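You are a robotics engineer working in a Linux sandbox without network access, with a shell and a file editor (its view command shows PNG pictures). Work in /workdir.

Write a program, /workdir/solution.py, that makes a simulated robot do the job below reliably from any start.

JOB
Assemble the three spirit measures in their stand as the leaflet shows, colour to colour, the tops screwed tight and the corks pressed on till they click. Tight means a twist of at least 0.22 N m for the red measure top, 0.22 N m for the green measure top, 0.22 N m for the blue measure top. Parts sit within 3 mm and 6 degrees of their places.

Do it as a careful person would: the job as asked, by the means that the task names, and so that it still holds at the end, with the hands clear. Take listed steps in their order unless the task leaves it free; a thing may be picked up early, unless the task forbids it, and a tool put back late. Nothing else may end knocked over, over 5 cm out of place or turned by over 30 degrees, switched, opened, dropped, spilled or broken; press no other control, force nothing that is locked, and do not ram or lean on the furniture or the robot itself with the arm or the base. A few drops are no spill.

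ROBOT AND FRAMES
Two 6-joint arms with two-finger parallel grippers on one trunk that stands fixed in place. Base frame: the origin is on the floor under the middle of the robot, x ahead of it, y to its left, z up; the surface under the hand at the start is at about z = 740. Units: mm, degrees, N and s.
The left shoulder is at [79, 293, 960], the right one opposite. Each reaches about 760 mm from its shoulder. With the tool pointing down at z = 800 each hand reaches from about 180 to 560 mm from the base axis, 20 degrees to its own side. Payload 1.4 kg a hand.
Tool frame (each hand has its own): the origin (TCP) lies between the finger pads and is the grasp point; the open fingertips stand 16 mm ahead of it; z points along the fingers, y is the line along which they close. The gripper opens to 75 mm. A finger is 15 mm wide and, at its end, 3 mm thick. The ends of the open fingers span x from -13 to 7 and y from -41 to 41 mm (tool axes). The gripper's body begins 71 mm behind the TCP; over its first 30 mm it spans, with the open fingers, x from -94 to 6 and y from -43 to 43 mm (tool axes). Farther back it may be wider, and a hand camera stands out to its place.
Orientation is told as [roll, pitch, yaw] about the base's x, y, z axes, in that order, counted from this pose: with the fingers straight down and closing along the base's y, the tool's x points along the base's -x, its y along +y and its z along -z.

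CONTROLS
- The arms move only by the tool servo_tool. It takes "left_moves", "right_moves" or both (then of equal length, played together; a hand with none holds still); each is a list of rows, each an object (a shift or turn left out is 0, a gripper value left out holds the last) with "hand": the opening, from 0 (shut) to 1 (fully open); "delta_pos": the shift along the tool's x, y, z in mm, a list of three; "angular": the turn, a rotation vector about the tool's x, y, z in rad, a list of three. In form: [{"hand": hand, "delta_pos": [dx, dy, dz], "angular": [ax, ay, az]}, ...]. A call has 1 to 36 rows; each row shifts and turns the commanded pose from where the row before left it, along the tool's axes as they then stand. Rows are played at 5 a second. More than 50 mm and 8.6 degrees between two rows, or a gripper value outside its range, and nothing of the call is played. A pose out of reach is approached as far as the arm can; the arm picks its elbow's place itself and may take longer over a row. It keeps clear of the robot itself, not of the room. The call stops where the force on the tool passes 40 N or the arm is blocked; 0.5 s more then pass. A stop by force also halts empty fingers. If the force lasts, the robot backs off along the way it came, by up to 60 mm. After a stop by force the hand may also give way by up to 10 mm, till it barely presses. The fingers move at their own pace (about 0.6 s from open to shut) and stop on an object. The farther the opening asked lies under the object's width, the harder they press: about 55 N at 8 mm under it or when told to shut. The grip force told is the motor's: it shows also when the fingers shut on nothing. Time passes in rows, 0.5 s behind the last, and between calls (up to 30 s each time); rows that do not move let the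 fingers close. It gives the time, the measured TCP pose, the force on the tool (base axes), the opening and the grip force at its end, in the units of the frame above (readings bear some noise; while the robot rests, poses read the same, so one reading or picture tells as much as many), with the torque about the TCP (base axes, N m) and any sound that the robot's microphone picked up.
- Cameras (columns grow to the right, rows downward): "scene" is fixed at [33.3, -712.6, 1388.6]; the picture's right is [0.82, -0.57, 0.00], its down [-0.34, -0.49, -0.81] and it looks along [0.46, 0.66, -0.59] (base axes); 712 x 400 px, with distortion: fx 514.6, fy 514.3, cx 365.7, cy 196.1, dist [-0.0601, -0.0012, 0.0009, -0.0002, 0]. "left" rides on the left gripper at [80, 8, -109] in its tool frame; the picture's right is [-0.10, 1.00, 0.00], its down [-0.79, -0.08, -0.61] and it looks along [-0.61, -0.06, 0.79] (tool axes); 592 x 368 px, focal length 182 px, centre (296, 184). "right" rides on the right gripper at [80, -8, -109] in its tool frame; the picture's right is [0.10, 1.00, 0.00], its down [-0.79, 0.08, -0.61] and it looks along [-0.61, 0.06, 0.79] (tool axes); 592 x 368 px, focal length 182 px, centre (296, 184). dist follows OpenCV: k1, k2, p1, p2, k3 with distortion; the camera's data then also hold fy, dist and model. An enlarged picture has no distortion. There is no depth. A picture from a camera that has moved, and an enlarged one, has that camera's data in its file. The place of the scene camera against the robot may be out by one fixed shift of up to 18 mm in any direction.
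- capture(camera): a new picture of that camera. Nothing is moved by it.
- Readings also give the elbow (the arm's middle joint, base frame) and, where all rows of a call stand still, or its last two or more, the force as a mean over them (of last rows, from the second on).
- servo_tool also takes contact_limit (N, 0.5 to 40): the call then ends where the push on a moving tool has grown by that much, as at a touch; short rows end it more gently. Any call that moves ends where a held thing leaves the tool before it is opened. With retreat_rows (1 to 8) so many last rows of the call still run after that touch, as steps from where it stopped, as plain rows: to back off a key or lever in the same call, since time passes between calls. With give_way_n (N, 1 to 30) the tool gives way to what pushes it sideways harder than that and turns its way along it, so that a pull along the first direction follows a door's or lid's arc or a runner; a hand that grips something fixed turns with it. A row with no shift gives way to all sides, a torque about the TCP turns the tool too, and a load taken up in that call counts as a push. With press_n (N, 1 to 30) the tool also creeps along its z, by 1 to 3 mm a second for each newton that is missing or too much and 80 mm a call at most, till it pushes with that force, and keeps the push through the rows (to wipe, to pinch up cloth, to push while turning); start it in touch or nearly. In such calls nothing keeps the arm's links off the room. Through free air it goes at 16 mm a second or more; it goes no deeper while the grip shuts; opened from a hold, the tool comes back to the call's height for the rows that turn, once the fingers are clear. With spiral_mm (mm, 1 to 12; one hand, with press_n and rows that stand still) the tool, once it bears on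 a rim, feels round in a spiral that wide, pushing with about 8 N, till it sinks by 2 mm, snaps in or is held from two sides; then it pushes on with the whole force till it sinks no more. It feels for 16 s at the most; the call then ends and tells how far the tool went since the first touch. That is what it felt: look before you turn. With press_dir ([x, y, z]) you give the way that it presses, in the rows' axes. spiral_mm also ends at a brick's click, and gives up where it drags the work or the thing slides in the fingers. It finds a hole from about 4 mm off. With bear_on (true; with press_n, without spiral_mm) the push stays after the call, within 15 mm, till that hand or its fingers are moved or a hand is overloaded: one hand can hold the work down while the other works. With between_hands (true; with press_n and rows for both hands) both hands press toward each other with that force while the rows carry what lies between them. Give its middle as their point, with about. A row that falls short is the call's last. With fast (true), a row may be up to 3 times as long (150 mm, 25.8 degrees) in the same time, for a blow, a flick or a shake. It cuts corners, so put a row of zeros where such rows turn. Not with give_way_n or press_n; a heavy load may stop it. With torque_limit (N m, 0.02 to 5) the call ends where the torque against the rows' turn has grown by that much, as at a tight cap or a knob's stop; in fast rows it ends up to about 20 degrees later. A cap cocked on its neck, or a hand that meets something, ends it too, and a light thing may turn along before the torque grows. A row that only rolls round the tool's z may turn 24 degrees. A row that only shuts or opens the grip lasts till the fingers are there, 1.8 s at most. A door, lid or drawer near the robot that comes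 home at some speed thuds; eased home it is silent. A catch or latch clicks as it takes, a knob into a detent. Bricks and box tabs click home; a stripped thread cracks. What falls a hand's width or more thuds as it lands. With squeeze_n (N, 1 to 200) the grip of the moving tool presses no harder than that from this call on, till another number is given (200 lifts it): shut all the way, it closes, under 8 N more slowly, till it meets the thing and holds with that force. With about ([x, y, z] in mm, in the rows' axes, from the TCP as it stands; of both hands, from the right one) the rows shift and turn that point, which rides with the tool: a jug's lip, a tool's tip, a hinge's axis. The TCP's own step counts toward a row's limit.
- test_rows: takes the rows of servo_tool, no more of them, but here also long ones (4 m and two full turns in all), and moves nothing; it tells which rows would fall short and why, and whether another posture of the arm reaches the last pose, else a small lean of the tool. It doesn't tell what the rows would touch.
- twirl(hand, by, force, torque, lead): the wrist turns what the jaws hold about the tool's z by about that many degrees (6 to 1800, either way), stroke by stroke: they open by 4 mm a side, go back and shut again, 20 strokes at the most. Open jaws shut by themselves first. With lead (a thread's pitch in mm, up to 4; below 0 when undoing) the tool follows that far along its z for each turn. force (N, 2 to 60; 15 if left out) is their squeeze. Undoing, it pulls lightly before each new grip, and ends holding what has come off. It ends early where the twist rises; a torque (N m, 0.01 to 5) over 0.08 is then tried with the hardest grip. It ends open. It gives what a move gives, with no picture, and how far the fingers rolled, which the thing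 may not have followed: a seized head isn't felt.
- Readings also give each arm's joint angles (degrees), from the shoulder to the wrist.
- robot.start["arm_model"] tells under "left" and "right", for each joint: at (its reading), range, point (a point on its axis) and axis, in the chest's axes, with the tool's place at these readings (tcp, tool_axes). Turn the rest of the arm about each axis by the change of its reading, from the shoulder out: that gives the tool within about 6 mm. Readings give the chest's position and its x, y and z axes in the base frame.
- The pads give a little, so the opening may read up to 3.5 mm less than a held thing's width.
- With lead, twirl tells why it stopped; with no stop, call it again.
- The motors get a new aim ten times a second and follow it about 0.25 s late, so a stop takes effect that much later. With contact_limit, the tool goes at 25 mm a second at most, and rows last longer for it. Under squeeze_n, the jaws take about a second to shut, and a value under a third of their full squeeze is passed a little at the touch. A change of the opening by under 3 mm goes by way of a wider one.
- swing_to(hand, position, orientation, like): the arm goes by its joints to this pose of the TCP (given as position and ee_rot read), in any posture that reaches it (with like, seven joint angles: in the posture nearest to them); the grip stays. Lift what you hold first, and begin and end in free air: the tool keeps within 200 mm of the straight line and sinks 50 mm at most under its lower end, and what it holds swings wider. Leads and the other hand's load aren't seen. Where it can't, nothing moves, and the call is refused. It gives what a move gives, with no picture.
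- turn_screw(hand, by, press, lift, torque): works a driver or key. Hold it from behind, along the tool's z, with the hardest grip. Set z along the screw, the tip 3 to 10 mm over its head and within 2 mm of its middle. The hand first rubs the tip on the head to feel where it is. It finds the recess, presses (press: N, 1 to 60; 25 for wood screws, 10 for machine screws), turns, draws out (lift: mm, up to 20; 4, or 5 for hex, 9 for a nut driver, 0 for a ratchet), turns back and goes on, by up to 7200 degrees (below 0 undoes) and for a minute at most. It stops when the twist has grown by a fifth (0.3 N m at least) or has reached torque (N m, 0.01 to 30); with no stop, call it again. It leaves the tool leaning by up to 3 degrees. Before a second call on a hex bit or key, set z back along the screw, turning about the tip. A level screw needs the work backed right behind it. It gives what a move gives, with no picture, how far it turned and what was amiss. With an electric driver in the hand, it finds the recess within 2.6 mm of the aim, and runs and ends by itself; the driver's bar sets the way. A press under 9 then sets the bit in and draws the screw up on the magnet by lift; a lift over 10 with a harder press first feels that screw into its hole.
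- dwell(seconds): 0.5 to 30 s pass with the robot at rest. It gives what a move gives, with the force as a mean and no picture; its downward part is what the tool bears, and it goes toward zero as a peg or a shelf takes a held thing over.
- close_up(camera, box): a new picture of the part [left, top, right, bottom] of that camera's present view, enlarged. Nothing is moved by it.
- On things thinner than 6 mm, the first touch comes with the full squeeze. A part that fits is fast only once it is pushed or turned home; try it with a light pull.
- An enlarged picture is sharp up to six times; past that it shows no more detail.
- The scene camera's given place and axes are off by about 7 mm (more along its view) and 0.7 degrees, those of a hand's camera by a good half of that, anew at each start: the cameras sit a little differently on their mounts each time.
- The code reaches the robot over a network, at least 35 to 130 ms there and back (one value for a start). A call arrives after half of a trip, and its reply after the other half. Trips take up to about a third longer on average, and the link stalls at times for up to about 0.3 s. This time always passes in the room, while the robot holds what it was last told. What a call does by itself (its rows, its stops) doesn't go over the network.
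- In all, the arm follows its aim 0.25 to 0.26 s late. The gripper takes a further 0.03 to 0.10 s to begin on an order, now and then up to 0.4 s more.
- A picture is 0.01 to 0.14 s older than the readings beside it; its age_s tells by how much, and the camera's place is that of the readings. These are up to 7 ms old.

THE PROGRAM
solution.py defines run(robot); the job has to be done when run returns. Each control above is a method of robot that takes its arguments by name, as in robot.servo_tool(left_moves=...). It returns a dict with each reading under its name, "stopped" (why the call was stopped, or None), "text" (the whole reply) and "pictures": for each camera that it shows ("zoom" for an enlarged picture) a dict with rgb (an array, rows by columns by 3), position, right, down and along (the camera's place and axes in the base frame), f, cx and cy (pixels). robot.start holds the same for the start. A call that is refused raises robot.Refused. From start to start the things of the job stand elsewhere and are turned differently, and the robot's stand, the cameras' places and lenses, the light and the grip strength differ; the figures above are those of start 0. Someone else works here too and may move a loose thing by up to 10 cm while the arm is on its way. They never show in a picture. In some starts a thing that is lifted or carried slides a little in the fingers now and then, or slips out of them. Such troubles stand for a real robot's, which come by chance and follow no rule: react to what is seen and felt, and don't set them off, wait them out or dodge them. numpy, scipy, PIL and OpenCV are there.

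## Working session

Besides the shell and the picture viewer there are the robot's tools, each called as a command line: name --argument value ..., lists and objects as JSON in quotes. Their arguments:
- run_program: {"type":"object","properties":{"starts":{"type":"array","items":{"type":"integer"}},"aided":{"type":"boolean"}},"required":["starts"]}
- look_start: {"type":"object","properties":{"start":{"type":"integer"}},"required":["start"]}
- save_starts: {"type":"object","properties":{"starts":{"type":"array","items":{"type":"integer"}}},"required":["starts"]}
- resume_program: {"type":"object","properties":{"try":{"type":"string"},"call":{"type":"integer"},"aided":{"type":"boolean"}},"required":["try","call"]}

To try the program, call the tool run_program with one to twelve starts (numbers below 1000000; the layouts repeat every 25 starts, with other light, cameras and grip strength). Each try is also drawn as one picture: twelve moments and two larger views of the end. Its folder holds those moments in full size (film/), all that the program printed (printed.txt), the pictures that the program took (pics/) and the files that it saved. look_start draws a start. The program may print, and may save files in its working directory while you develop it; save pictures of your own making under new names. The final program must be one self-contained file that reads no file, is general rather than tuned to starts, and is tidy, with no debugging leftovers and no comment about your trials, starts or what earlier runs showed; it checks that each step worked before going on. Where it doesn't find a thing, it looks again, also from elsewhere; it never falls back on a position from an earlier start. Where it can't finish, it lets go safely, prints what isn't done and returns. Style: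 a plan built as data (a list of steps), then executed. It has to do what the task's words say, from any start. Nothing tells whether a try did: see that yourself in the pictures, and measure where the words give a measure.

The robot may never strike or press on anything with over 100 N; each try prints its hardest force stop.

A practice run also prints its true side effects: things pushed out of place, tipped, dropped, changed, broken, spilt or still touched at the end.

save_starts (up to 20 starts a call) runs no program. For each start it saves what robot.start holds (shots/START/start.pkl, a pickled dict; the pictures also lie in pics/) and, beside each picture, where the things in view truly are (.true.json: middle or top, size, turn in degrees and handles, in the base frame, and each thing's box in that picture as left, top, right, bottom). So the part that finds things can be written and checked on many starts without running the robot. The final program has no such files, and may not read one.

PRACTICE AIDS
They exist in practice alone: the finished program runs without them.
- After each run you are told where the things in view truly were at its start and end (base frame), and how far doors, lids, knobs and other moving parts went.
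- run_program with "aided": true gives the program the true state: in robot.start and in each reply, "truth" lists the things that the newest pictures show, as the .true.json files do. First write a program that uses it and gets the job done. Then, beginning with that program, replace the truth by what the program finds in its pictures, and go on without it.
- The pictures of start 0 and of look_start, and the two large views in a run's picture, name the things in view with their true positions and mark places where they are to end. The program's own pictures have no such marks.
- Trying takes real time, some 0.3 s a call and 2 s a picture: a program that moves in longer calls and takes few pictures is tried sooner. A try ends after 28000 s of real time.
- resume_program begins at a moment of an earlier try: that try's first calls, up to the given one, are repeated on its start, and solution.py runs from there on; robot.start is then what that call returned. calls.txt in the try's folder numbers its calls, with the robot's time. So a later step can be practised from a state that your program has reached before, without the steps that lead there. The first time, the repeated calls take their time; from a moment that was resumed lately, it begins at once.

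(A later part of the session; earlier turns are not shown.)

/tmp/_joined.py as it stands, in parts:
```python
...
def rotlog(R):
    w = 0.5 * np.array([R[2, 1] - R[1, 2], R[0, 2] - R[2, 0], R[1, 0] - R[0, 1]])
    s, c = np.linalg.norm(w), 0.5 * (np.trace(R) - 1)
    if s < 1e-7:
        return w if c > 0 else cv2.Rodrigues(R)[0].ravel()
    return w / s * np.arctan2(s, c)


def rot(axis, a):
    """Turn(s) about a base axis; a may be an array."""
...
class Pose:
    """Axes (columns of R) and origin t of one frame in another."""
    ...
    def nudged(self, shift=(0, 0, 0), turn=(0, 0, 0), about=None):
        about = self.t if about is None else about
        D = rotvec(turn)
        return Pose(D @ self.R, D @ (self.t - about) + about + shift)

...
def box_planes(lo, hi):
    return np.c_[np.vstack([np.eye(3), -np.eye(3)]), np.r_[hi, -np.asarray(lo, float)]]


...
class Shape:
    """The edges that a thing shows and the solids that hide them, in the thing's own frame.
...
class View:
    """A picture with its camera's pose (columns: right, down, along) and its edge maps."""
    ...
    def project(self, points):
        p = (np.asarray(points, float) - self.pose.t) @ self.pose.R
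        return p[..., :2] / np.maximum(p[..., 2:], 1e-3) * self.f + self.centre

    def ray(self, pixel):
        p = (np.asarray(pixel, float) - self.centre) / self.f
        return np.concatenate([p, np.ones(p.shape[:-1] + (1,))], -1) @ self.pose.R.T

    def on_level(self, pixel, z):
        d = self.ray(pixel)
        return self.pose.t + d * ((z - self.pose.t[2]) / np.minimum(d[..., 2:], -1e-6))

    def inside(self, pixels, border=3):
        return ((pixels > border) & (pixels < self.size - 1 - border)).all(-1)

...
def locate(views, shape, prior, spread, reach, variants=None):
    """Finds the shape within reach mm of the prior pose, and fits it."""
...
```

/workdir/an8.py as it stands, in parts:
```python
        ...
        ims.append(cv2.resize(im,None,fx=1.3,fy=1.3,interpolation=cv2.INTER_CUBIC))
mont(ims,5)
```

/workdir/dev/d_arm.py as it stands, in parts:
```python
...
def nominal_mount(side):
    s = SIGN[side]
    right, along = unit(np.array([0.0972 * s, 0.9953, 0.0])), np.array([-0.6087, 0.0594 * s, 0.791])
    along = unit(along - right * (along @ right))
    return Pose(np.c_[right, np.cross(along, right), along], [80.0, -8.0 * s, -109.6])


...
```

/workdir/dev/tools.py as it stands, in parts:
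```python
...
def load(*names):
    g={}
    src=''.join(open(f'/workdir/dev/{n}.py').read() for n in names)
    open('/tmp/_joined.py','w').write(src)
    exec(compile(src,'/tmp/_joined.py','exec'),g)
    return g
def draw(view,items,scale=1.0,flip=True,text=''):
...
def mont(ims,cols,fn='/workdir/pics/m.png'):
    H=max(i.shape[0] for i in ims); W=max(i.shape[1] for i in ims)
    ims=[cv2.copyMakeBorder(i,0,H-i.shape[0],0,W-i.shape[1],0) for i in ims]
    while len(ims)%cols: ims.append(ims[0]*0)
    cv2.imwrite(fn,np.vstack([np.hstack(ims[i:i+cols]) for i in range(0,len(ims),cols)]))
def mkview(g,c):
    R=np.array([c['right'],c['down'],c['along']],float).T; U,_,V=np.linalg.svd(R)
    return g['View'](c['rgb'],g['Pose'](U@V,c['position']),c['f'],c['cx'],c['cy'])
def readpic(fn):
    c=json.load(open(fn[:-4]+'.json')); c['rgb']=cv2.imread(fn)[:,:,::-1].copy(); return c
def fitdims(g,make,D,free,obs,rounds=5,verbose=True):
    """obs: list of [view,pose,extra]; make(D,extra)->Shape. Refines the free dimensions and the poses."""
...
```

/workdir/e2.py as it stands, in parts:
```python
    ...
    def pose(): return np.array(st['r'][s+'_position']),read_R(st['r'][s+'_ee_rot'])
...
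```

```bash
cd /workdir && cat > an9.py <<'E'
import sys; sys.path.insert(0,'/workdir/dev')
from tools import *
g=load('a_kin','b_vision'); globals().update(g)
log,sR,st=pickle.load(open('runs/007_start18/log.pkl','rb'))
def V(d): return View(d['rgb'],Pose(d['R'],d['t']),d['f'],*d['c'])
H={'red':36,'green':49,'blue':68,'short':36,'medium':49,'tall':68}
data={k:[] for k in('body','spool','glass','top','cork')}
def add(name,v,c,yaw):
    kind=name.split()[-1]; data[kind].append([v,Pose(rot(2,np.radians(yaw)),[c[0],c[1],740]),H.get(name.split()[0],0)])
for l in log:
    if l[0]=='part': add(l[1]['name'],V(l[2]),l[1]['centre'],l[1]['yaw'])
tr=json.load(open('/workdir/shots/0/pics/000_scene.true.json')); tr=tr if isinstance(tr,list) else tr['things']
for n in (8,11,16,19,24,27,32,35,41,44):
    v=mkview(g,readpic(f'runs/003_start0/pics/{n:03d}_zoom.png'))
    t=min(tr,key=lambda t:np.linalg.norm(v.project(np.array(t['centre']))-v.size/2)); add(t['name'],v,t['centre'],t['yaw'])
def dd(D): return type('d',(),D)
def body(D,h):
    d=dd(D); top=h+d.top; X,Y,k=d.X,d.Y,4
    lines=[]
    for z in (0,d.t): lines+=[((-X+k,s*Y,z),(X-k,s*Y,z)) for s in(1,-1)]+[((s*X,-Y+k,z),(s*X,Y-k,z)) for s in(1,-1)]
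    cones=[(d.rn,d.t,d.rn,d.z0),(d.rc,d.z0,d.rc,d.z1),(d.rb,d.z1,d.rb,d.z2),(d.rb,d.z2,d.rb2,d.z3),(d.rr,d.z3,d.rr,top-d.ch),(d.rr,top-d.ch,d.rt,top)]
    rings=[(d.rn,d.t),(d.rc0,d.z0),(d.rc1,d.z1),(d.rb,d.z1),(d.rb2,d.z3),(d.rr,d.z3),(d.rt,top),(d.rr,top-d.th)]
    return Shape(cones,rings,lines,[box_planes([-X,-Y,0],[X,Y,d.t])],sides=[cones[i] for i in(0,1,2,4)])
def spool(D,h):
    d=dd(D); return Shape([(d.rf,0,d.rf,d.t),(d.r,d.t,d.r,d.h)],[(d.rf,0),(d.rf,d.t),(d.r,d.t),(d.r,d.h),(d.rb,d.h)])
def glass(D,h):
    d=dd(D); h=h+d.dh
    return Shape([(d.r,0,d.r,h)],[(d.r,0),(d.r,d.b1),(d.r,h-d.t0),(d.r,h-d.t1),(d.r,h),(d.ri,h)])
def top(D,h):
    d=dd(D); c=[(d.r,d.z0,d.r,d.z1),(d.rs,d.z1,d.rs,d.h-d.ch),(d.rs,d.h-d.ch,d.rt,d.h)]
    return Shape(c,[(d.r,d.z0),(d.r,d.z1),(d.rt,d.h),(d.rb,d.h)],sides=[(d.ro,d.z0+1,d.ro,d.z1-1),c[1]])
def cork(D,h):
    d=dd(D); return Shape([(d.rc,0,d.rc,d.t),(d.r0,d.t,d.r1,d.h)],[(d.rc,0),(d.rc,d.t),(d.r0,d.t),(d.r1,d.h),(d.rb,d.h)])
M=dict(body=(body,dict(X=28.,Y=15.,t=4.,rn=7.,z0=20.,z1=36.,z2=39.,z3=41.,rc=21.,rc0=21.,rc1=21.,rb=16.5,rb2=14.5,rr=3.5,ch=1.5,rt=2.5,top=47.,th=10.),['rc','ch','z2']),
 spool=(spool,dict(rf=10.5,t=3.,r=7.,h=21.,rb=4.),['h']),glass=(glass,dict(r=20.,b1=3.,t0=5.5,t1=3.,ri=17.5,dh=0.),['r']),
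 top=(top,dict(r=21.,ro=21.5,z0=0.,z1=14.,rs=7.,h=34.,ch=1.5,rt=5.8,rb=3.8),['h','ch','z0']),cork=(cork,dict(rc=15.5,t=4.,r0=13.,r1=10.5,h=28.,rb=7.7),['h']))
ims=[]
for kind in sys.argv[1:]:
    mk,D,fixed=M[kind]
    for o in data[kind]:
        var=[o[1].nudged(turn=o[0].pose.axis*np.radians(a)) for a in(-3,0,3)]
        F=locate([o[0]],mk(D,o[2]),o[1],[20]*3+[4]*3,30,var); print(kind,(F.pose.t-o[1].t),round(F.support,2),np.degrees(rotlog(F.pose.R@o[1].R.T))); o[1]=F.pose
    fitdims(g,mk,D,[k for k in D if k not in fixed],data[kind],8)
    for o in data[kind][:1]+data[kind][-2:]:
        ims.append(draw(o[0],[(mk(D,o[2]),o[1])],1.6)[:,200:750])
mont(ims,3)
E
python3 an9.py body top
```

```text
body [-7.36  2.57 -2.92] 0.53 [-0.74 -1.06  1.53]
body [-6.49  2.13 -0.63] 0.48 [-0.36 -1.23  2.13]
body [-10.64   6.2   -1.94] 0.53 [ 0.6  -1.12  1.27]
body [-8.66  5.26 -0.21] 0.45 [ 1.19 -1.55 -0.06]
body [14.22  3.07  1.27] 0.6 [-0.2  -3.92 -1.35]
body [11.71  2.37 11.53] 0.44 [-0.39 -3.49 -2.98]
support 0.684 {'X': '27.60~0.07', 'Y': '14.54~0.11', 't': '1.99~0.12', 'rn': '6.73~0.48', 'z0': '19.74~0.71', 'z1': '35.18~0.19', 'z3': '40.46~0.20', 'rc0': '20.77~0.71', 'rc1': '21.03~0.05', 'rb': '16.46~0.04', 'rb2': '14.82~0.04', 'rr': '3.84~0.02', 'rt': '2.86~0.34', 'top': '45.57~0.32', 'th': '10.15~0.25'}
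top [-5.13  2.54 -0.94] 0.53 [-0.46  0.49 -0.  ]
top [-2.36  1.71 -0.84] 0.54 [-0.98  0.47 -0.  ]
top [-2.86  3.42 -1.76] 0.52 [-0.95  0.24  0.  ]
top [-4.38  4.59  1.42] 0.54 [ 0.12  0.26 -0.  ]
top [ 8.76  3.7  -0.51] 0.53 [ 2.05 -0.52 -1.83]
top [10.21  3.09  3.29] 0.53 [ 2.15 -0.79  0.  ]
support 0.739 {'r': '21.48~0.04', 'ro': '22.14~0.04', 'z1': '13.94~0.02', 'rs': '7.42~0.06', 'rt': '6.80~0.02', 'rb': '4.23~0.02'}
```

View /workdir/pics/m.png

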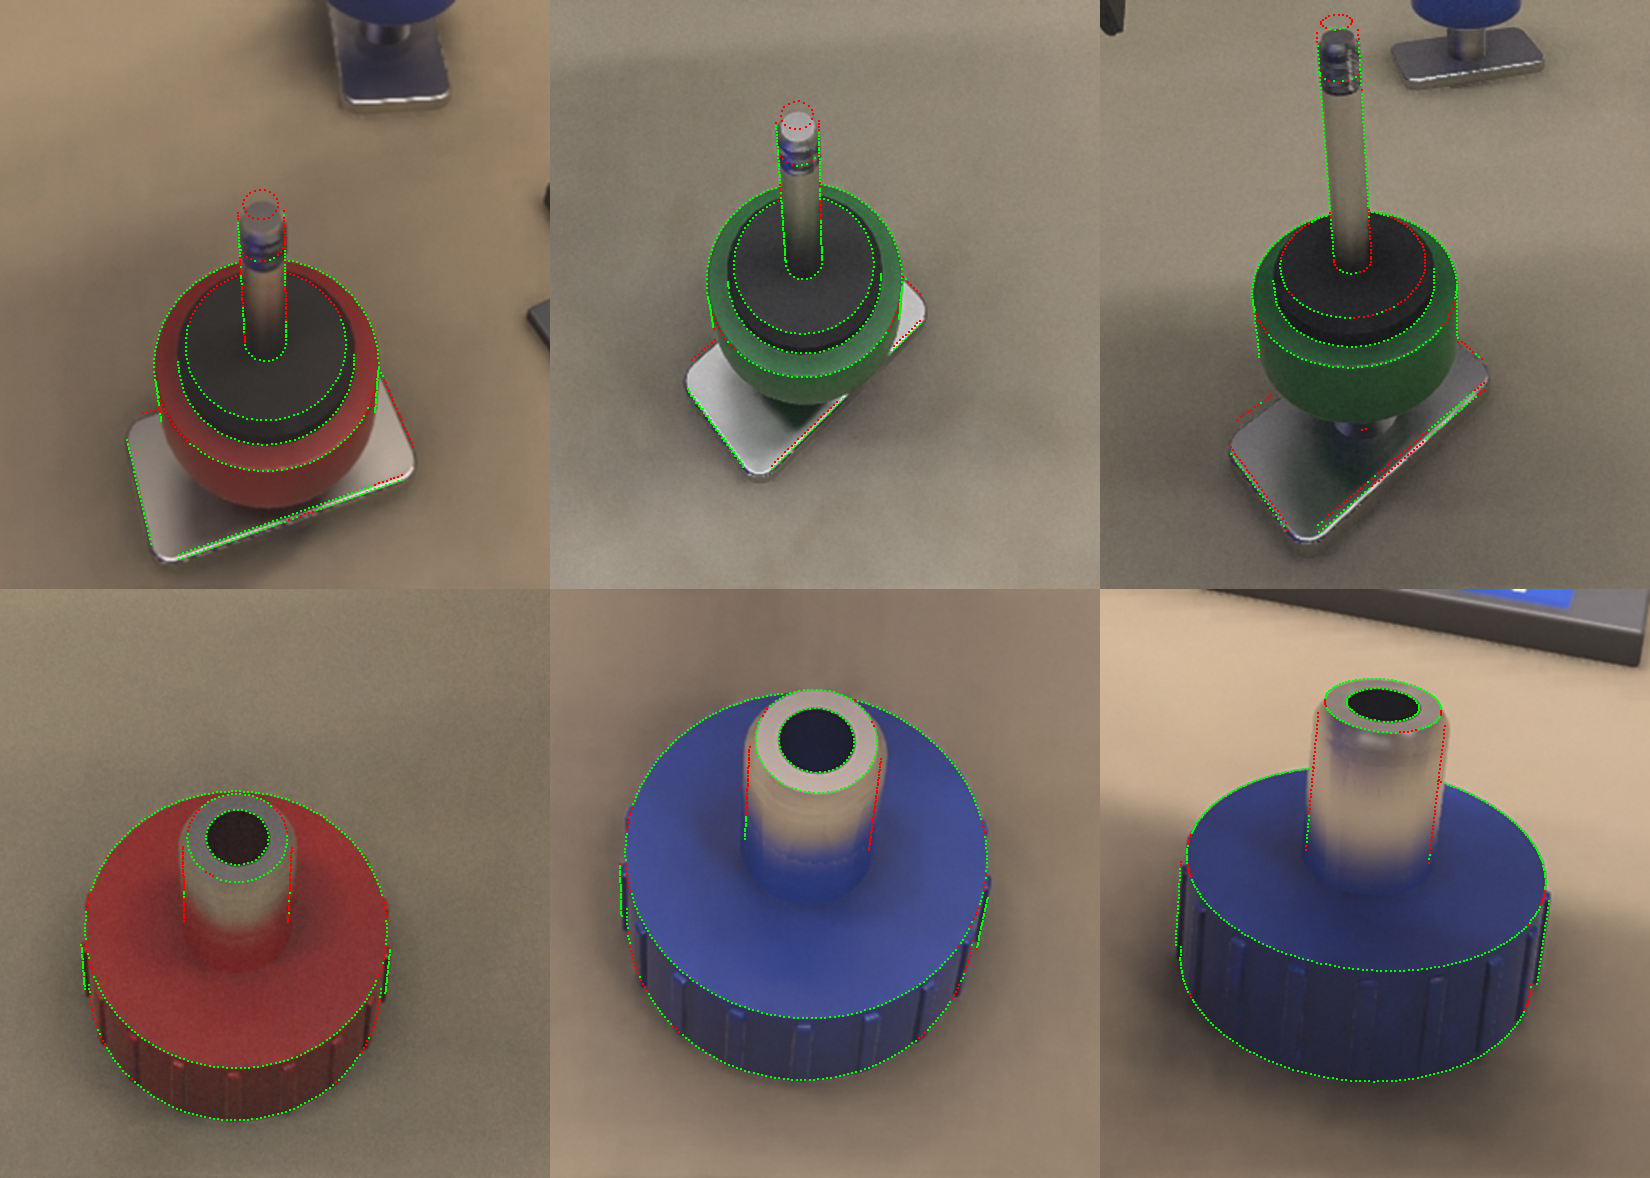

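```bash
cd /workdir && sed -i "s/dict(X=28.,Y=15.,t=4.,rn=7.,z0=20.,z1=36.,z2=39.,z3=41.,rc=21.,rc0=21.,rc1=21.,rb=16.5,rb2=14.5,rr=3.5,ch=1.5,rt=2.5,top=47.,th=10.),\['rc','ch','z2'\]/dict(X=28.,Y=15.,t=5.,rn=7.,z0=21.,z1=38.,z2=41.,z3=43.3,rc=21.,rc0=20.,rc1=21.,rb=16.5,rb2=14.8,rr=3.84,ch=1.,rt=3,top=47.,th=10.),['rc','ch','z2','top']/; s/cones=\[(d.rn,d.t,d.rn,d.z0),(d.rc,d.z0,d.rc,d.z1)/cones=[(d.rn,d.t,d.rn,d.z0),(d.rc,d.z0+2,d.rc,d.z1)/" an9.py && python3 an9.py body spool glass cork
```

```text
body [-7.55  2.78 -4.71] 0.57 [-0.28 -0.92 -0.9 ]
body [-9.16  2.61 -1.75] 0.56 [-0.26  0.75  2.08]
body [-12.86   6.05  -2.18] 0.71 [0.71 0.76 1.6 ]
body [-11.56   4.1   -1.17] 0.61 [0.12 0.5  1.57]
body [15.34  3.27 -1.85] 0.71 [ 0.24 -4.51 -1.52]
body [ 9.71  2.15 10.8 ] 0.49 [-0.43 -2.63  0.97]
support 0.654 {'X': '27.71~0.06', 'Y': '14.51~0.07', 't': '4.77~0.12', 'rn': '6.41~0.30', 'z0': '21.31~0.56', 'z1': '39.07~0.13', 'z3': '44.36~0.13', 'rc0': '19.74~0.47', 'rc1': '21.02~0.05', 'rb': '16.46~0.04', 'rb2': '14.82~0.04', 'rr': '3.84~0.02', 'rt': '3.02~0.09', 'th': '8.76~0.24'}
spool [-13.05   4.79   8.39] 0.57 [-2.7  -2.92  1.91]
spool [-12.17   3.84  11.11] 0.55 [-3.4  -2.56 -1.91]
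spool [-7.55  5.35  4.86] 0.53 [ 2.67 -1.91  1.88]
spool [-0.93  7.49  5.56] 0.49 [ 3.67  0.52 -2.2 ]
spool [0.41 6.81 6.34] 0.41 [ 2.81  0.44 -1.25]
support 0.681 {'rf': '10.05~0.07', 't': '3.96~0.09', 'r': '7.11~0.05', 'rb': '4.03~0.03'}
glass [-9.74  4.95 -2.98] 0.55 [ 0.05 -1.27 -0.  ]
glass [-8.64  1.27 -2.32] 0.55 [-1.02 -0.75 -0.  ]
glass [-2.48  7.99 -0.94] 0.63 [ 0.76 -0.22 -0.  ]
glass [ 2.41 12.77 -1.53] 0.42 [ 1.72  0.16 -2.24]
glass [ 3.9  13.81  2.11] 0.45 [1.67 1.9  0.  ]
support 0.607 {'b1': '3.02~0.16', 't0': '5.42~0.07', 't1': '2.59~0.06', 'ri': '17.75~0.03', 'dh': '0.65~0.20'}
cork [-4.48  3.56  3.11] 0.45 [-1.15 -3.98  1.9 ]
cork [-2.77  1.86  3.5 ] 0.48 [ 0.36 -3.77 -1.91]
cork [-0.7   5.88  8.33] 0.5 [ 3.53  0.22 -1.92]
cork [-0.18  6.23  7.7 ] 0.42 [ 2.92 -0.3  -1.19]
support 0.609 {'rc': '14.60~0.08', 't': '5.04~0.08', 'r0': '12.39~0.07', 'r1': '10.45~0.06', 'rb': '7.62~0.05'}
```

View /workdir/pics/m.png

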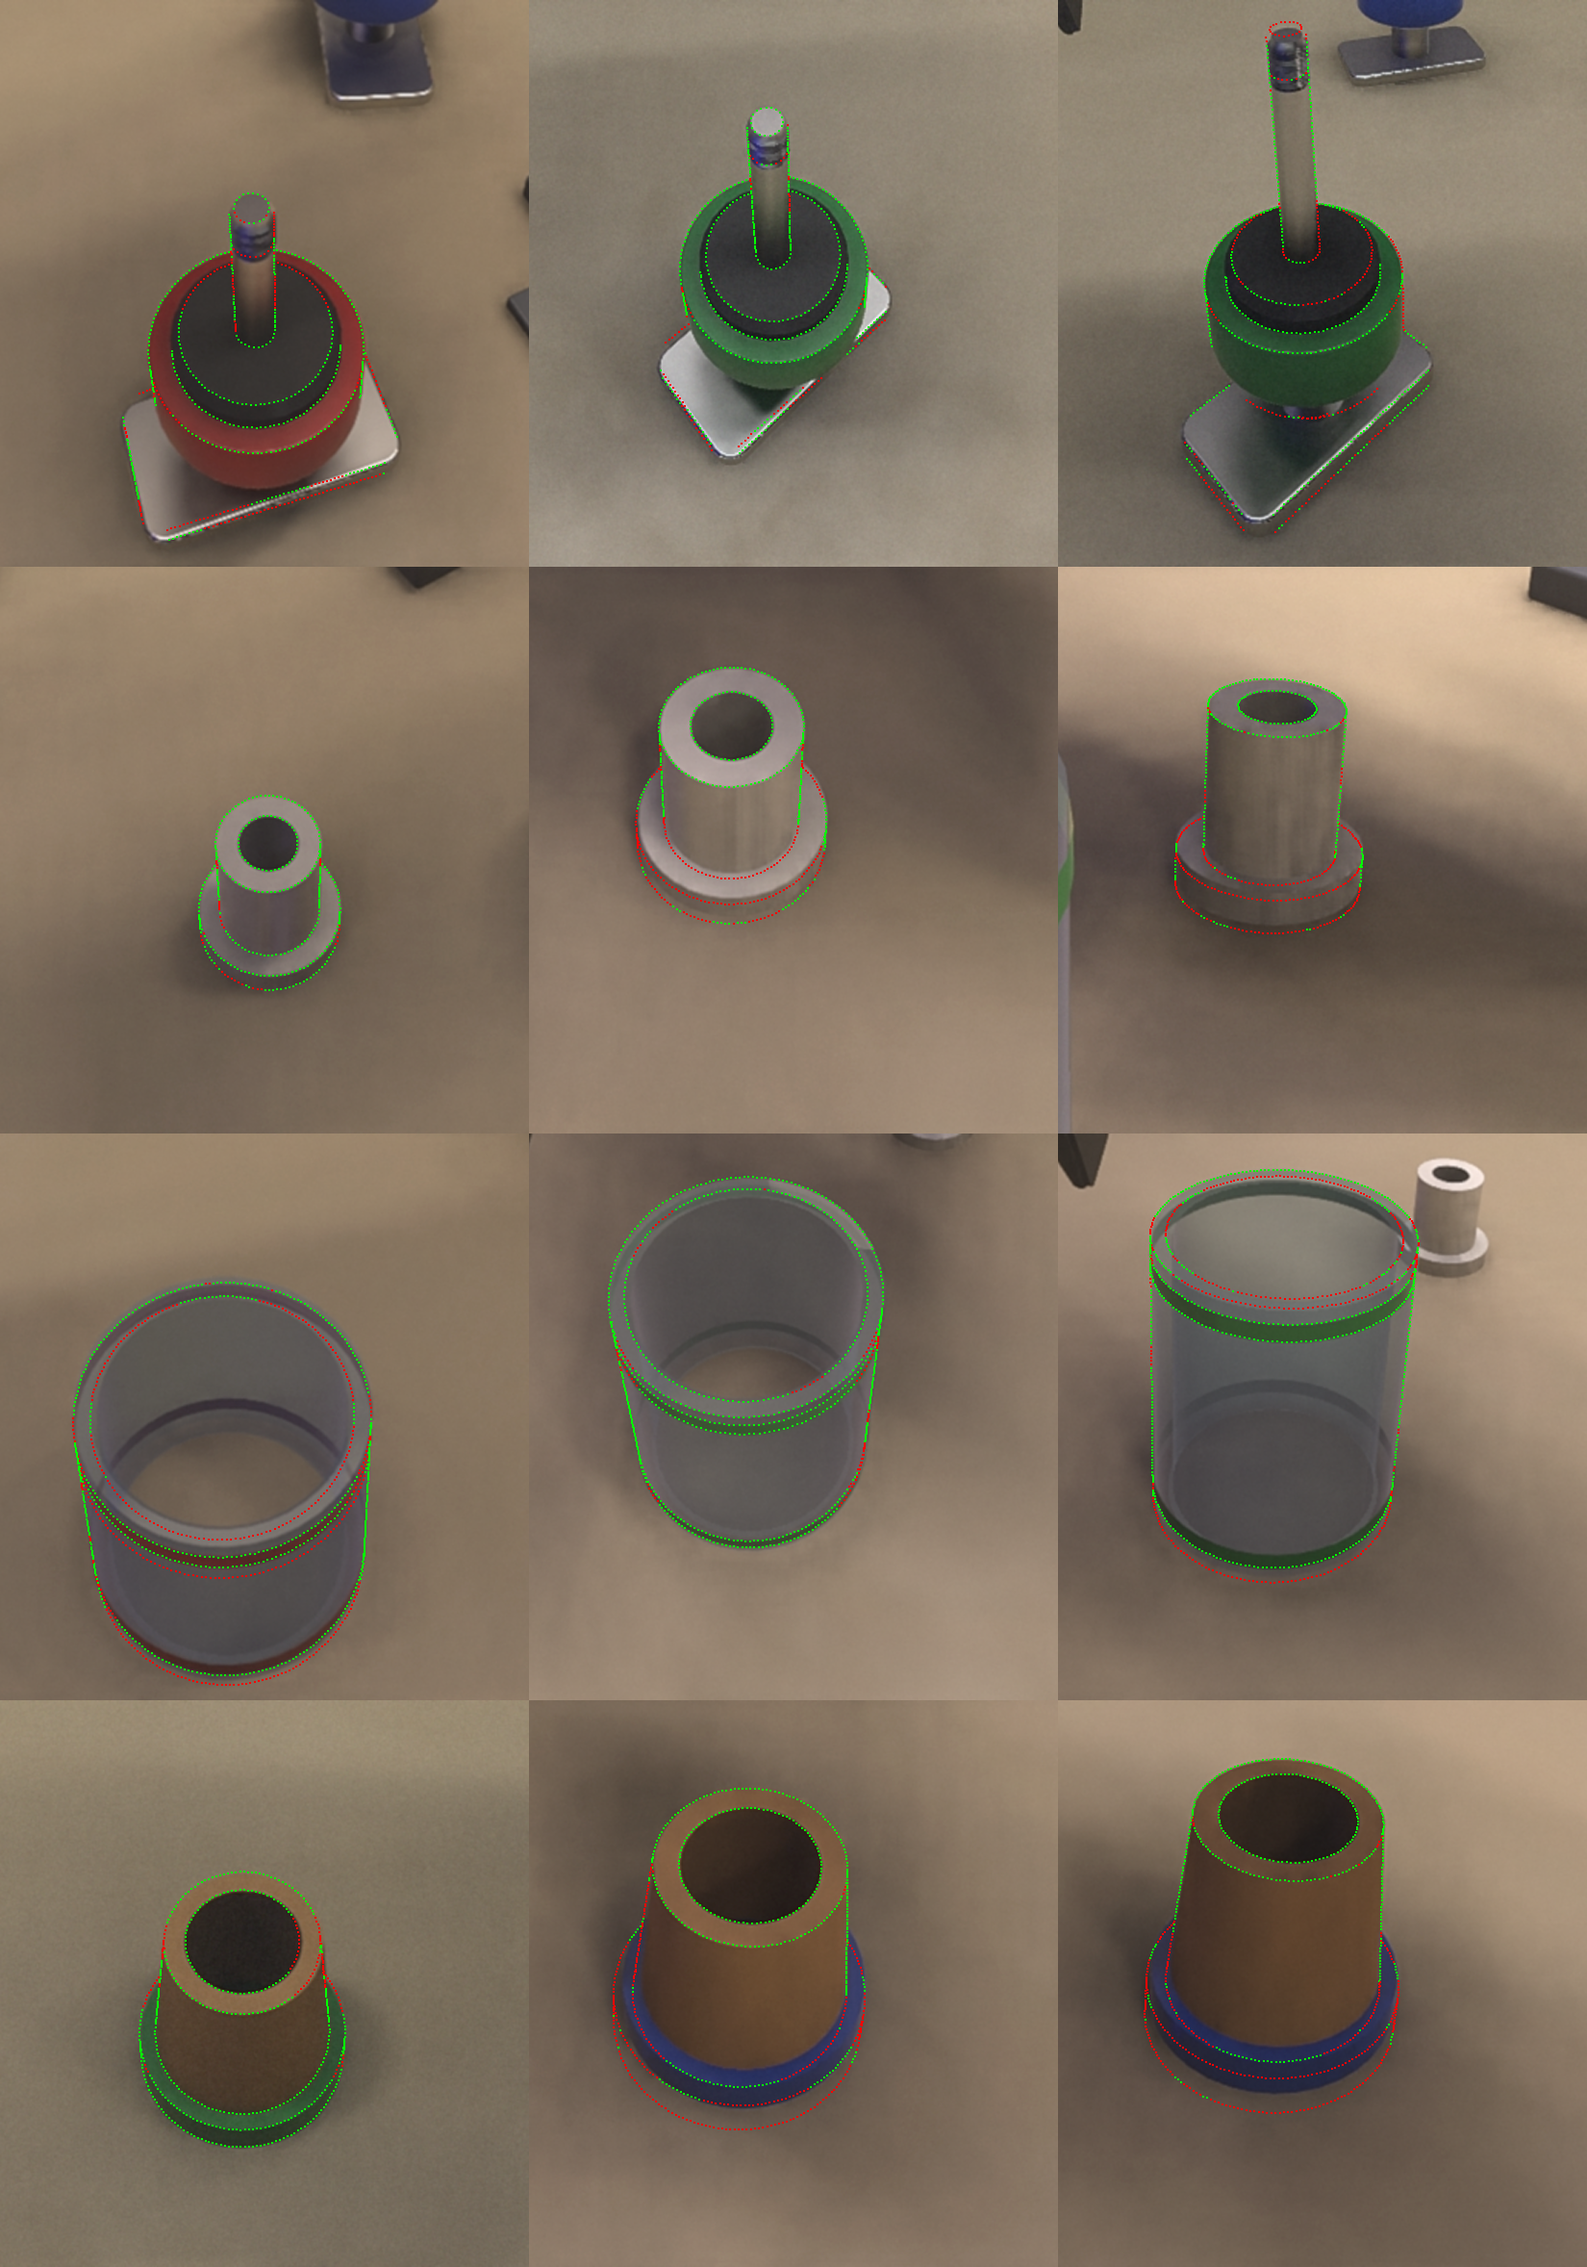

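```bash
cd /workdir && python3 - <<'E'
s=open('an9.py').read()
s=s.replace("dict(rf=10.5,t=3.,r=7.,h=21.,rb=4.)","dict(rf=10.5,t=4.,r=7.5,h=21.,rb=4.2)").replace("dict(rc=15.5,t=4.,r0=13.,r1=10.5,h=28.,rb=7.7)","dict(rc=15.5,t=4.,r0=13.2,r1=11.1,h=28.,rb=8.2)")
s=s.replace("dict(r=20.,b1=3.,t0=5.5,t1=3.,ri=17.5,dh=0.)","dict(r=20.,b0=2.,b1=4.8,t0=5.,t1=2.2,ri=17.5,dh=0.)").replace("[(d.r,0),(d.r,d.b1)","[(d.r,0),(d.r,d.b0),(d.r,d.b1)")
s=s.replace("dict(r=21.,ro=21.5,z0=0.,z1=14.,rs=7.,h=34.,ch=1.5,rt=5.8,rb=3.8)","dict(r=21.5,ro=22.1,z0=0.,z1=14.,rs=8.,h=34.,ch=2,rt=6.8,rb=4.2)")
s=s.replace("t=5.,rn=7.,z0=21.,z1=38.,z2=41.,z3=43.3,rc=21.,rc0=20.,rc1=21.","t=5.,rn=6.5,z0=25.,z1=39.,z2=42.,z3=44.3,rc=21.,rc0=21.,rc1=21.").replace("d.rc,d.z0+2,d.rc,d.z1","d.rc,d.z0,d.rc,d.z1").replace("th=10.),['rc','ch','z2','top']","th=10.),['rc','ch','z2','top','rc0','rc1']")
s=s.replace("for o in data[kind][:1]+data[kind][-2:]:\n        ims.append(draw(o[0],[(mk(D,o[2]),o[1])],1.6)[:,200:750])","for o in data[kind][1:2]+data[kind][-1:]:\n        ims.append(draw(o[0],[(mk(D,o[2]),o[1])],1.15)[:,170:510])").replace("mont(ims,3)","mont(ims,5)")
open('an9.py','w').write(s)
E
python3 an9.py body spool glass cork top | grep support
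```

```text
support 0.704 {'X': '27.48~0.05', 'Y': '14.80~0.08', 't': '5.23~0.11', 'rn': '6.32~0.23', 'z0': '26.19~0.13', 'z1': '39.60~0.11', 'z3': '44.88~0.11', 'rb': '16.44~0.03', 'rb2': '14.79~0.03', 'rr': '3.84~0.02', 'rt': '2.98~0.06', 'th': '10.04~0.14'}
support 0.788 {'rf': '10.49~0.05', 't': '3.98~0.05', 'r': '7.47~0.03', 'rb': '4.24~0.03'}
support 0.638 {'b0': '0.00~0.09', 'b1': '2.85~0.09', 't0': '5.17~0.08', 't1': '2.62~0.05', 'ri': '17.65~0.03', 'dh': '-3.90~0.13'}
support 0.871 {'rc': '15.52~0.05', 't': '4.92~0.04', 'r0': '13.20~0.04', 'r1': '11.52~0.05', 'rb': '8.39~0.04'}
support 0.798 {'r': '21.48~0.04', 'ro': '22.14~0.04', 'z1': '13.94~0.02', 'rs': '8.01~0.02', 'rt': '6.80~0.02', 'rb': '4.23~0.02'}
```

View /workdir/pics/m.png

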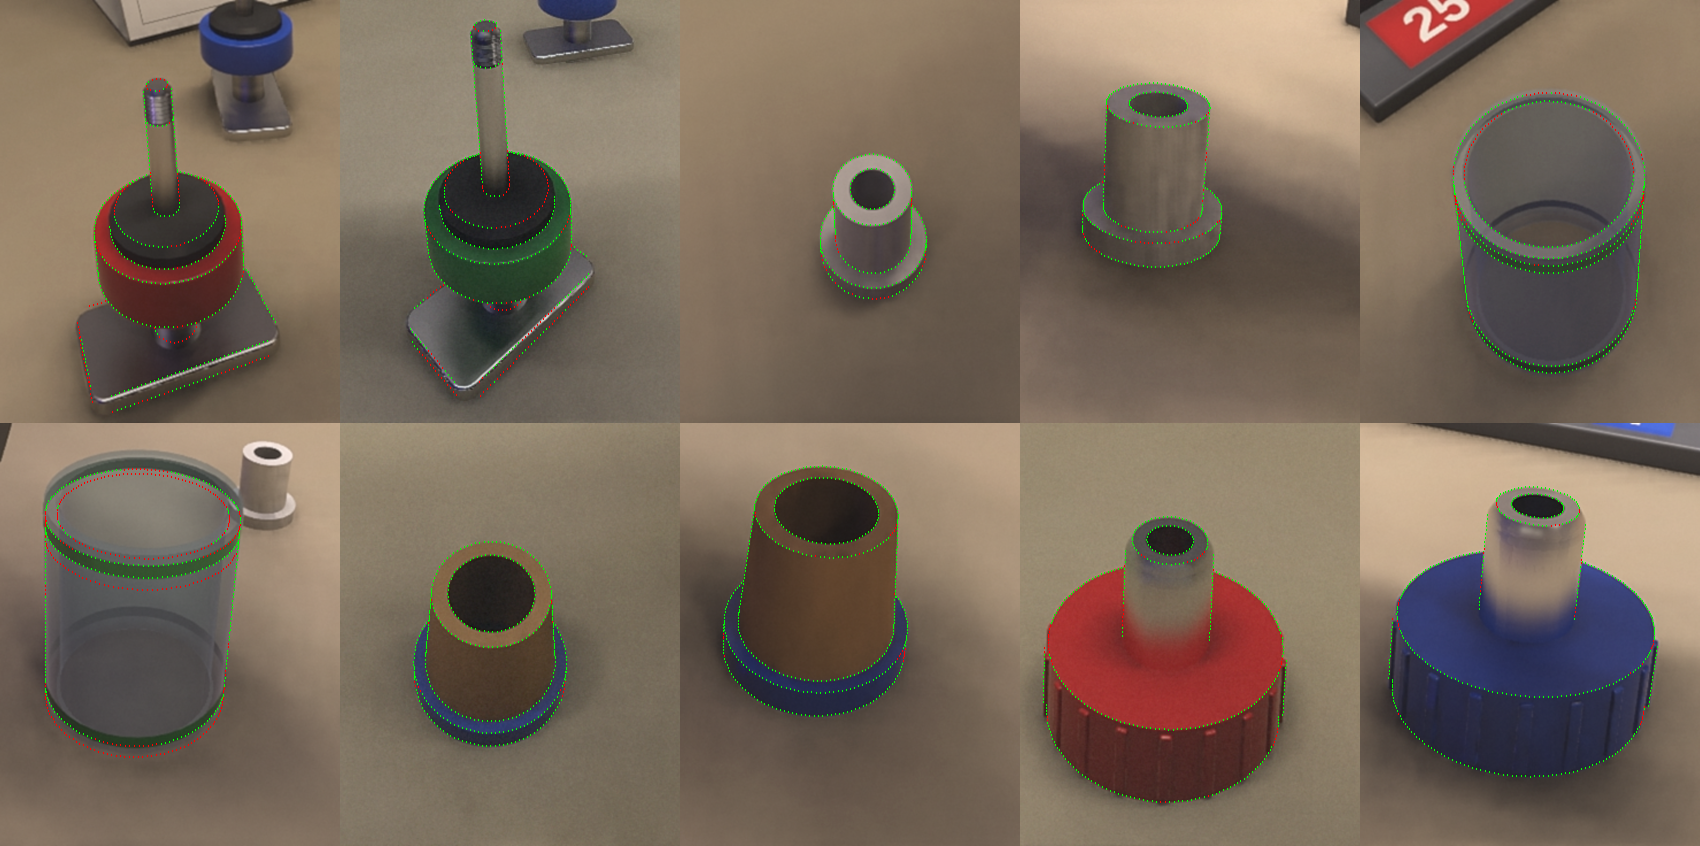

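```bash
cd /workdir && cat > an10.py <<'E'
import sys; sys.path.insert(0,'/workdir/dev')
from tools import *
g=load('a_kin','b_vision','c_shapes','d_arm'); globals().update(g)
log,sR,st=pickle.load(open('runs/007_start18/log.pkl','rb'))
L=[l for l in log if l[0]=='fingers' and l[2]>10]
# points of the finger (x, dy, z)
names=['ax','bx','bz','cx','t0','t1','z1','t2','fx1','fx2']
x0=np.array([-7,-14,9,-52,3,7,-14,17,6,6,0,0,0,0,0,0,0,0,0,0,0,0.])
def lines(x,gap):
    d=type('d',(),dict(zip(names,x))); out=[]
    for s in(1,-1):
        h=gap/2
        out+=[((d.ax,s*h,16),(d.bx,s*h,d.bz)),((d.bx,s*h,d.bz),(d.cx,s*h,-30)),((6,s*(h+d.t0),15),(d.fx1,s*(h+d.t1),d.z1)),((d.fx1,s*(h+d.t1),d.z1),(d.fx2,s*(h+d.t2),-40)),((6,s*(h+0.5),16),(6,s*(h+d.t0-0.5),16))]
    return np.array(out,float)
def cam(x,side):
    o=x[10:16] if side=='left' else x[16:22]; return nominal_mount(side).nudged(o[:3],np.radians(o[3:]))
C=[]
for l in L:
    im=l[3]['rgb'].astype(np.float32); gr=cv2.GaussianBlur(im[...,0],(0,0),1); m=(gr<0.5*(np.percentile(gr,10)+np.percentile(gr,80))).astype('u1')
    n,lab,stt,_=cv2.connectedComponentsWithStats(m); m=np.isin(lab,[i for i in range(1,n) if stt[i,4]>3000]).astype('u1')
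    sd=cv2.distanceTransform(m,cv2.DIST_L2,5)-cv2.distanceTransform(1-m,cv2.DIST_L2,5); sd-=0.5*np.sign(sd); C.append(cv2.GaussianBlur(sd,(0,0),1))
def pts(x,l):
    v=View(l[3]['rgb'],cam(x,l[1]),l[3]['f'],*l[3]['c']); ln=lines(x,l[2]); t=np.linspace(0.05,0.95,10)[None,:,None]
    return v,v.project((ln[:,:1]*(1-t)+ln[:,1:]*t).reshape(-1,3))
def res(x):
    r=[x[10:]/np.tile([3,3,3,.3,.3,.3],2)*0.5,(x[:10]-x0[:10])/10]
    for l,sd in zip(L,C):
        v,u=pts(x,l); r.append(ndimage.map_coordinates(sd,u[:,::-1].T,order=1,mode='nearest')*v.inside(u))
    return np.concatenate(r)
x=x0
for fs in (10,3,1): x=least_squares(res,x,loss='cauchy',f_scale=fs,diff_step=None).x
print(dict(zip(names,x.round(2))),x[10:16],x[16:],np.median(abs(res(x))))
ims=[]
for l in (L[0],L[2],L[4]):
    v,u=pts(x,l); im=np.clip(v.rgb[:,:,::-1]*1.6,0,255).astype('u1').copy()
    for p in u: cv2.circle(im,tuple(np.rint(p).astype(int).tolist()),1,(0,255,0),-1)
    ims.append(im[::-1,::-1])
for s in (1,9,14):
    ims.append(cv2.resize(cv2.imread(f'shots/{s}/pics/000_scene.png'),(592,333)))
mont(ims,3)
for s in range(0,20,4):
    tr=json.load(open(f'shots/{s}/pics/000_scene.true.json')); tr=tr if isinstance(tr,list) else tr['things']
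    print([t for t in tr if 'leaf' in t['name']], json.load(open(f'shots/{s}/pics/000_scene.json'))['position'])
E
python3 an10.py
```

```text
{'ax': np.float64(-7.53), 'bx': np.float64(-6.91), 'bz': np.float64(17.42), 'cx': np.float64(-43.49), 't0': np.float64(2.47), 't1': np.float64(6.4), 'z1': np.float64(-2.3), 't2': np.float64(19.63), 'fx1': np.float64(4.39), 'fx2': np.float64(4.89)} [-9.33  1.23  4.8  -0.34  0.26  0.03] [ 1.1   2.27 -2.05  0.06  0.03  0.2 ] 0.38610102236270905
[] [33.3, -712.6, 1388.6]
[] [-128.7, -1187.9, 2043.9]
[] [138.1, 828.9, 1424.4]
[] [290.8, 759.1, 1574.4]
[] [-579.4, -1102.2, 1784.8]
```

View /workdir/pics/m.png

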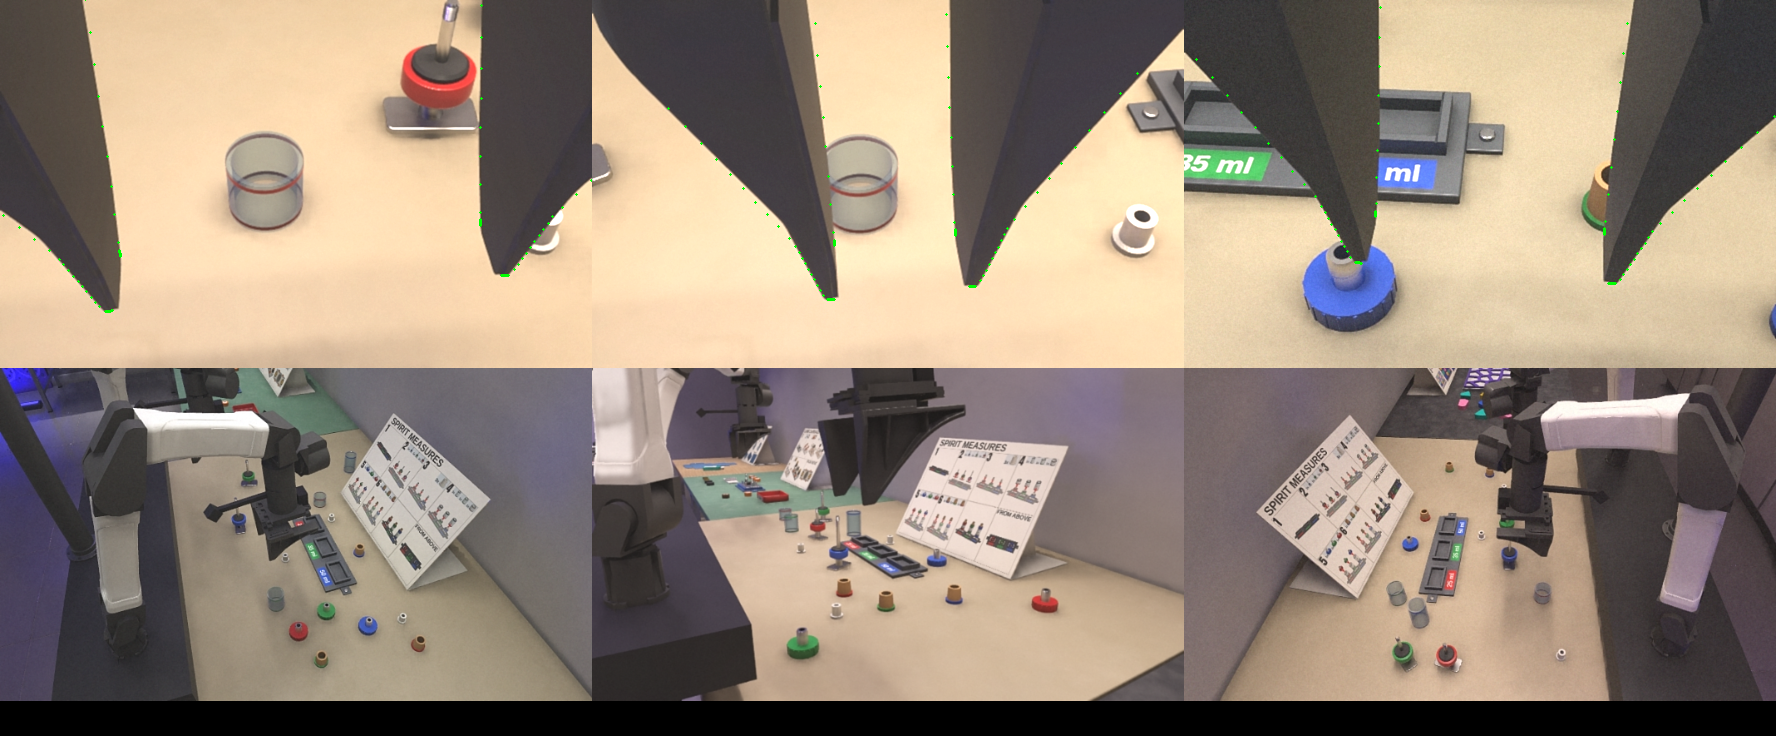

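```bash
cd /workdir && cat > an11.py <<'E'
import sys; sys.path.insert(0,'/workdir/dev')
from tools import *
g=load('a_kin','b_vision','c_shapes','d_arm'); globals().update(g)
def sv(s):
    c=readpic(f'shots/{s}/pics/000_scene.png'); K=np.array([[c['f'],0,c['cx']],[0,c.get('fy',c['f']),c['cy']],[0,0,1]]); K2=K.copy(); K2[1,1]=K[0,0]
    c['rgb']=cv2.undistort(c['rgb'],K,np.array(c['dist']),None,K2); return mkview(g,c)
k=712/592
v=sv(9); d=v.ray([45*k,230*k]); p=v.pose.t; t=((np.array([60,-300])-p[:2])@d[:2])/(d[:2]@d[:2]); B=p+t*d; print(B)
print(v.on_level([158*k,257*k],B[2]),v.on_level([165*k,310*k],740))
v=sv(1); print(v.on_level([195*k,328*k],B[2]),v.on_level([160*k,100*k],B[2]), v.on_level([195*k,328*k],740))
v=sv(14); print(v.on_level([432*k,330*k],B[2]),v.on_level([410*k,100*k],B[2]))
def rect(D,ex=None):
    a=np.radians(D['a']); W,H=D['W']/2,D['H']; c=[(0,-W,0),(0,W,0),(H*np.sin(a),W,H*np.cos(a)),(H*np.sin(a),-W,H*np.cos(a))]
    return Shape(lines=[(c[i],c[(i+1)%4]) for i in range(4)])
for s,pts in ((1,[(341,120),(408,221),(490,131),(394,46)]),(9,[(897-592,166),(1011-592,210),(1067-592,78),(928-592,68)]),(14,[(1350-1184,231),(1415-1184,117),(1350-1184,47),(1257-1184,146)])):
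    v=sv(s); c=json.load(open(f'shots/{s}/pics/000_scene.json')); K=np.array([[c['f'],0,c['cx']],[0,c['fy'],c['cy']],[0,0,1]]); K2=K.copy(); K2[1,1]=K[0,0]
    u=cv2.undistortPoints(np.array(pts,float)[:,None]*k,K,np.array(c['dist']),P=K2)[:,0]
    def res(x):
        a=np.radians(x[5]); W,H=x[3]/2,x[4]; cc=np.array([(0,W,0),(0,-W,0),(H*np.sin(a),-W,H*np.cos(a)),(H*np.sin(a),W,H*np.cos(a))])
        return (v.project(Pose(rot(2,np.radians(x[2])),[x[0],x[1],742])(cc))-u).ravel()
    r=least_squares(res,[720,0,0,420,300,28]); print(s,r.x,r.fun)
import glob
for s in range(20):
    for f in glob.glob(f'shots/{s}/pics/*.true.json'):
        tr=json.load(open(f)); tr=tr if isinstance(tr,list) else tr['things']
        o=[t for t in tr if not any(w in t['name'] for w in('measure body','spool','glass','top','cork'))]
        if o: print(s,[{k:v for k,v in t.items() if k!='box'} for t in o]); break
E
python3 an11.py
```

```text
[  46.42 -300.87  862.97]
[ 147.27 -434.41  862.97] [ 164.54 -339.17  740.  ]
[ 153.63 -432.18  862.97] [130.5  294.12 862.97] [ 134.38 -376.9   740.  ]
[170.95 398.84 862.97] [ 130.83 -275.9   862.97]
1 [689.25 -58.11   0.95 436.18 299.21  31.24] [ 0.06  1.56 -0.28 -1.66  0.44  1.5  -0.33 -1.5 ]
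9 [684.22 -28.3    3.91 450.08 298.64  25.43] [-3.25 -2.37  3.03  1.97 -3.34 -0.64  3.69  0.5 ]
14 [730.14 -60.02  -5.25 457.72 293.46  31.03] [ 2.54 -2.56 -3.03  1.94  3.27 -0.89 -2.53  1.56]
3 [{'name': 'scrap tray', 'centre': [510.0, 715.0, 753.0], 'size': [130.0, 100.0, 26.0], 'yaw': -90.0, 'tilt': 0, 'foot_top_z': [740.0, 766.0]}]
5 [{'name': 'pink pane', 'centre': [424.0, -728.0, 750.0], 'size': [65.0, 46.0, 20.0], 'yaw': -54.0, 'tilt': 0, 'foot_top_z': [740.0, 760.0]}]
7 [{'name': 'scrap tray', 'centre': [510.0, 765.0, 753.0], 'size': [130.0, 100.0, 26.0], 'yaw': -90.0, 'tilt': 0, 'foot_top_z': [740.0, 766.0]}]
8 [{'name': 'pink pane', 'centre': [424.0, -728.0, 750.0], 'size': [65.0, 46.0, 20.0], 'yaw': -54.0, 'tilt': 0, 'foot_top_z': [740.0, 760.0]}]
9 [{'name': 'pink pane', 'centre': [424.0, -778.0, 750.0], 'size': [65.0, 46.0, 20.0], 'yaw': -54.0, 'tilt': 0, 'foot_top_z': [740.0, 760.0]}]
12 [{'name': 'pink pane', 'centre': [424.0, -728.0, 750.0], 'size': [65.0, 46.0, 20.0], 'yaw': -54.0, 'tilt': 0, 'foot_top_z': [740.0, 760.0]}]
13 [{'name': 'scrap tray', 'centre': [510.0, 715.0, 753.0], 'size': [130.0, 100.0, 26.0], 'yaw': -90.0, 'tilt': 0, 'foot_top_z': [740.0, 766.0]}]
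16 [{'name': 'scrap tray', 'centre': [510.0, 865.0, 753.0], 'size': [130.0, 100.0, 26.0], 'yaw': -90.0, 'tilt': 0, 'foot_top_z': [740.0, 766.0]}]
17 [{'name': 'pink pane', 'centre': [424.0, -778.0, 750.0], 'size': [65.0, 46.0, 20.0], 'yaw': -54.0, 'tilt': 0, 'foot_top_z': [740.0, 760.0]}]
19 [{'name': 'scrap tray', 'centre': [510.0, 715.0, 753.0], 'size': [130.0, 100.0, 26.0], 'yaw': -90.0, 'tilt': 0, 'foot_top_z': [740.0, 766.0]}]
```

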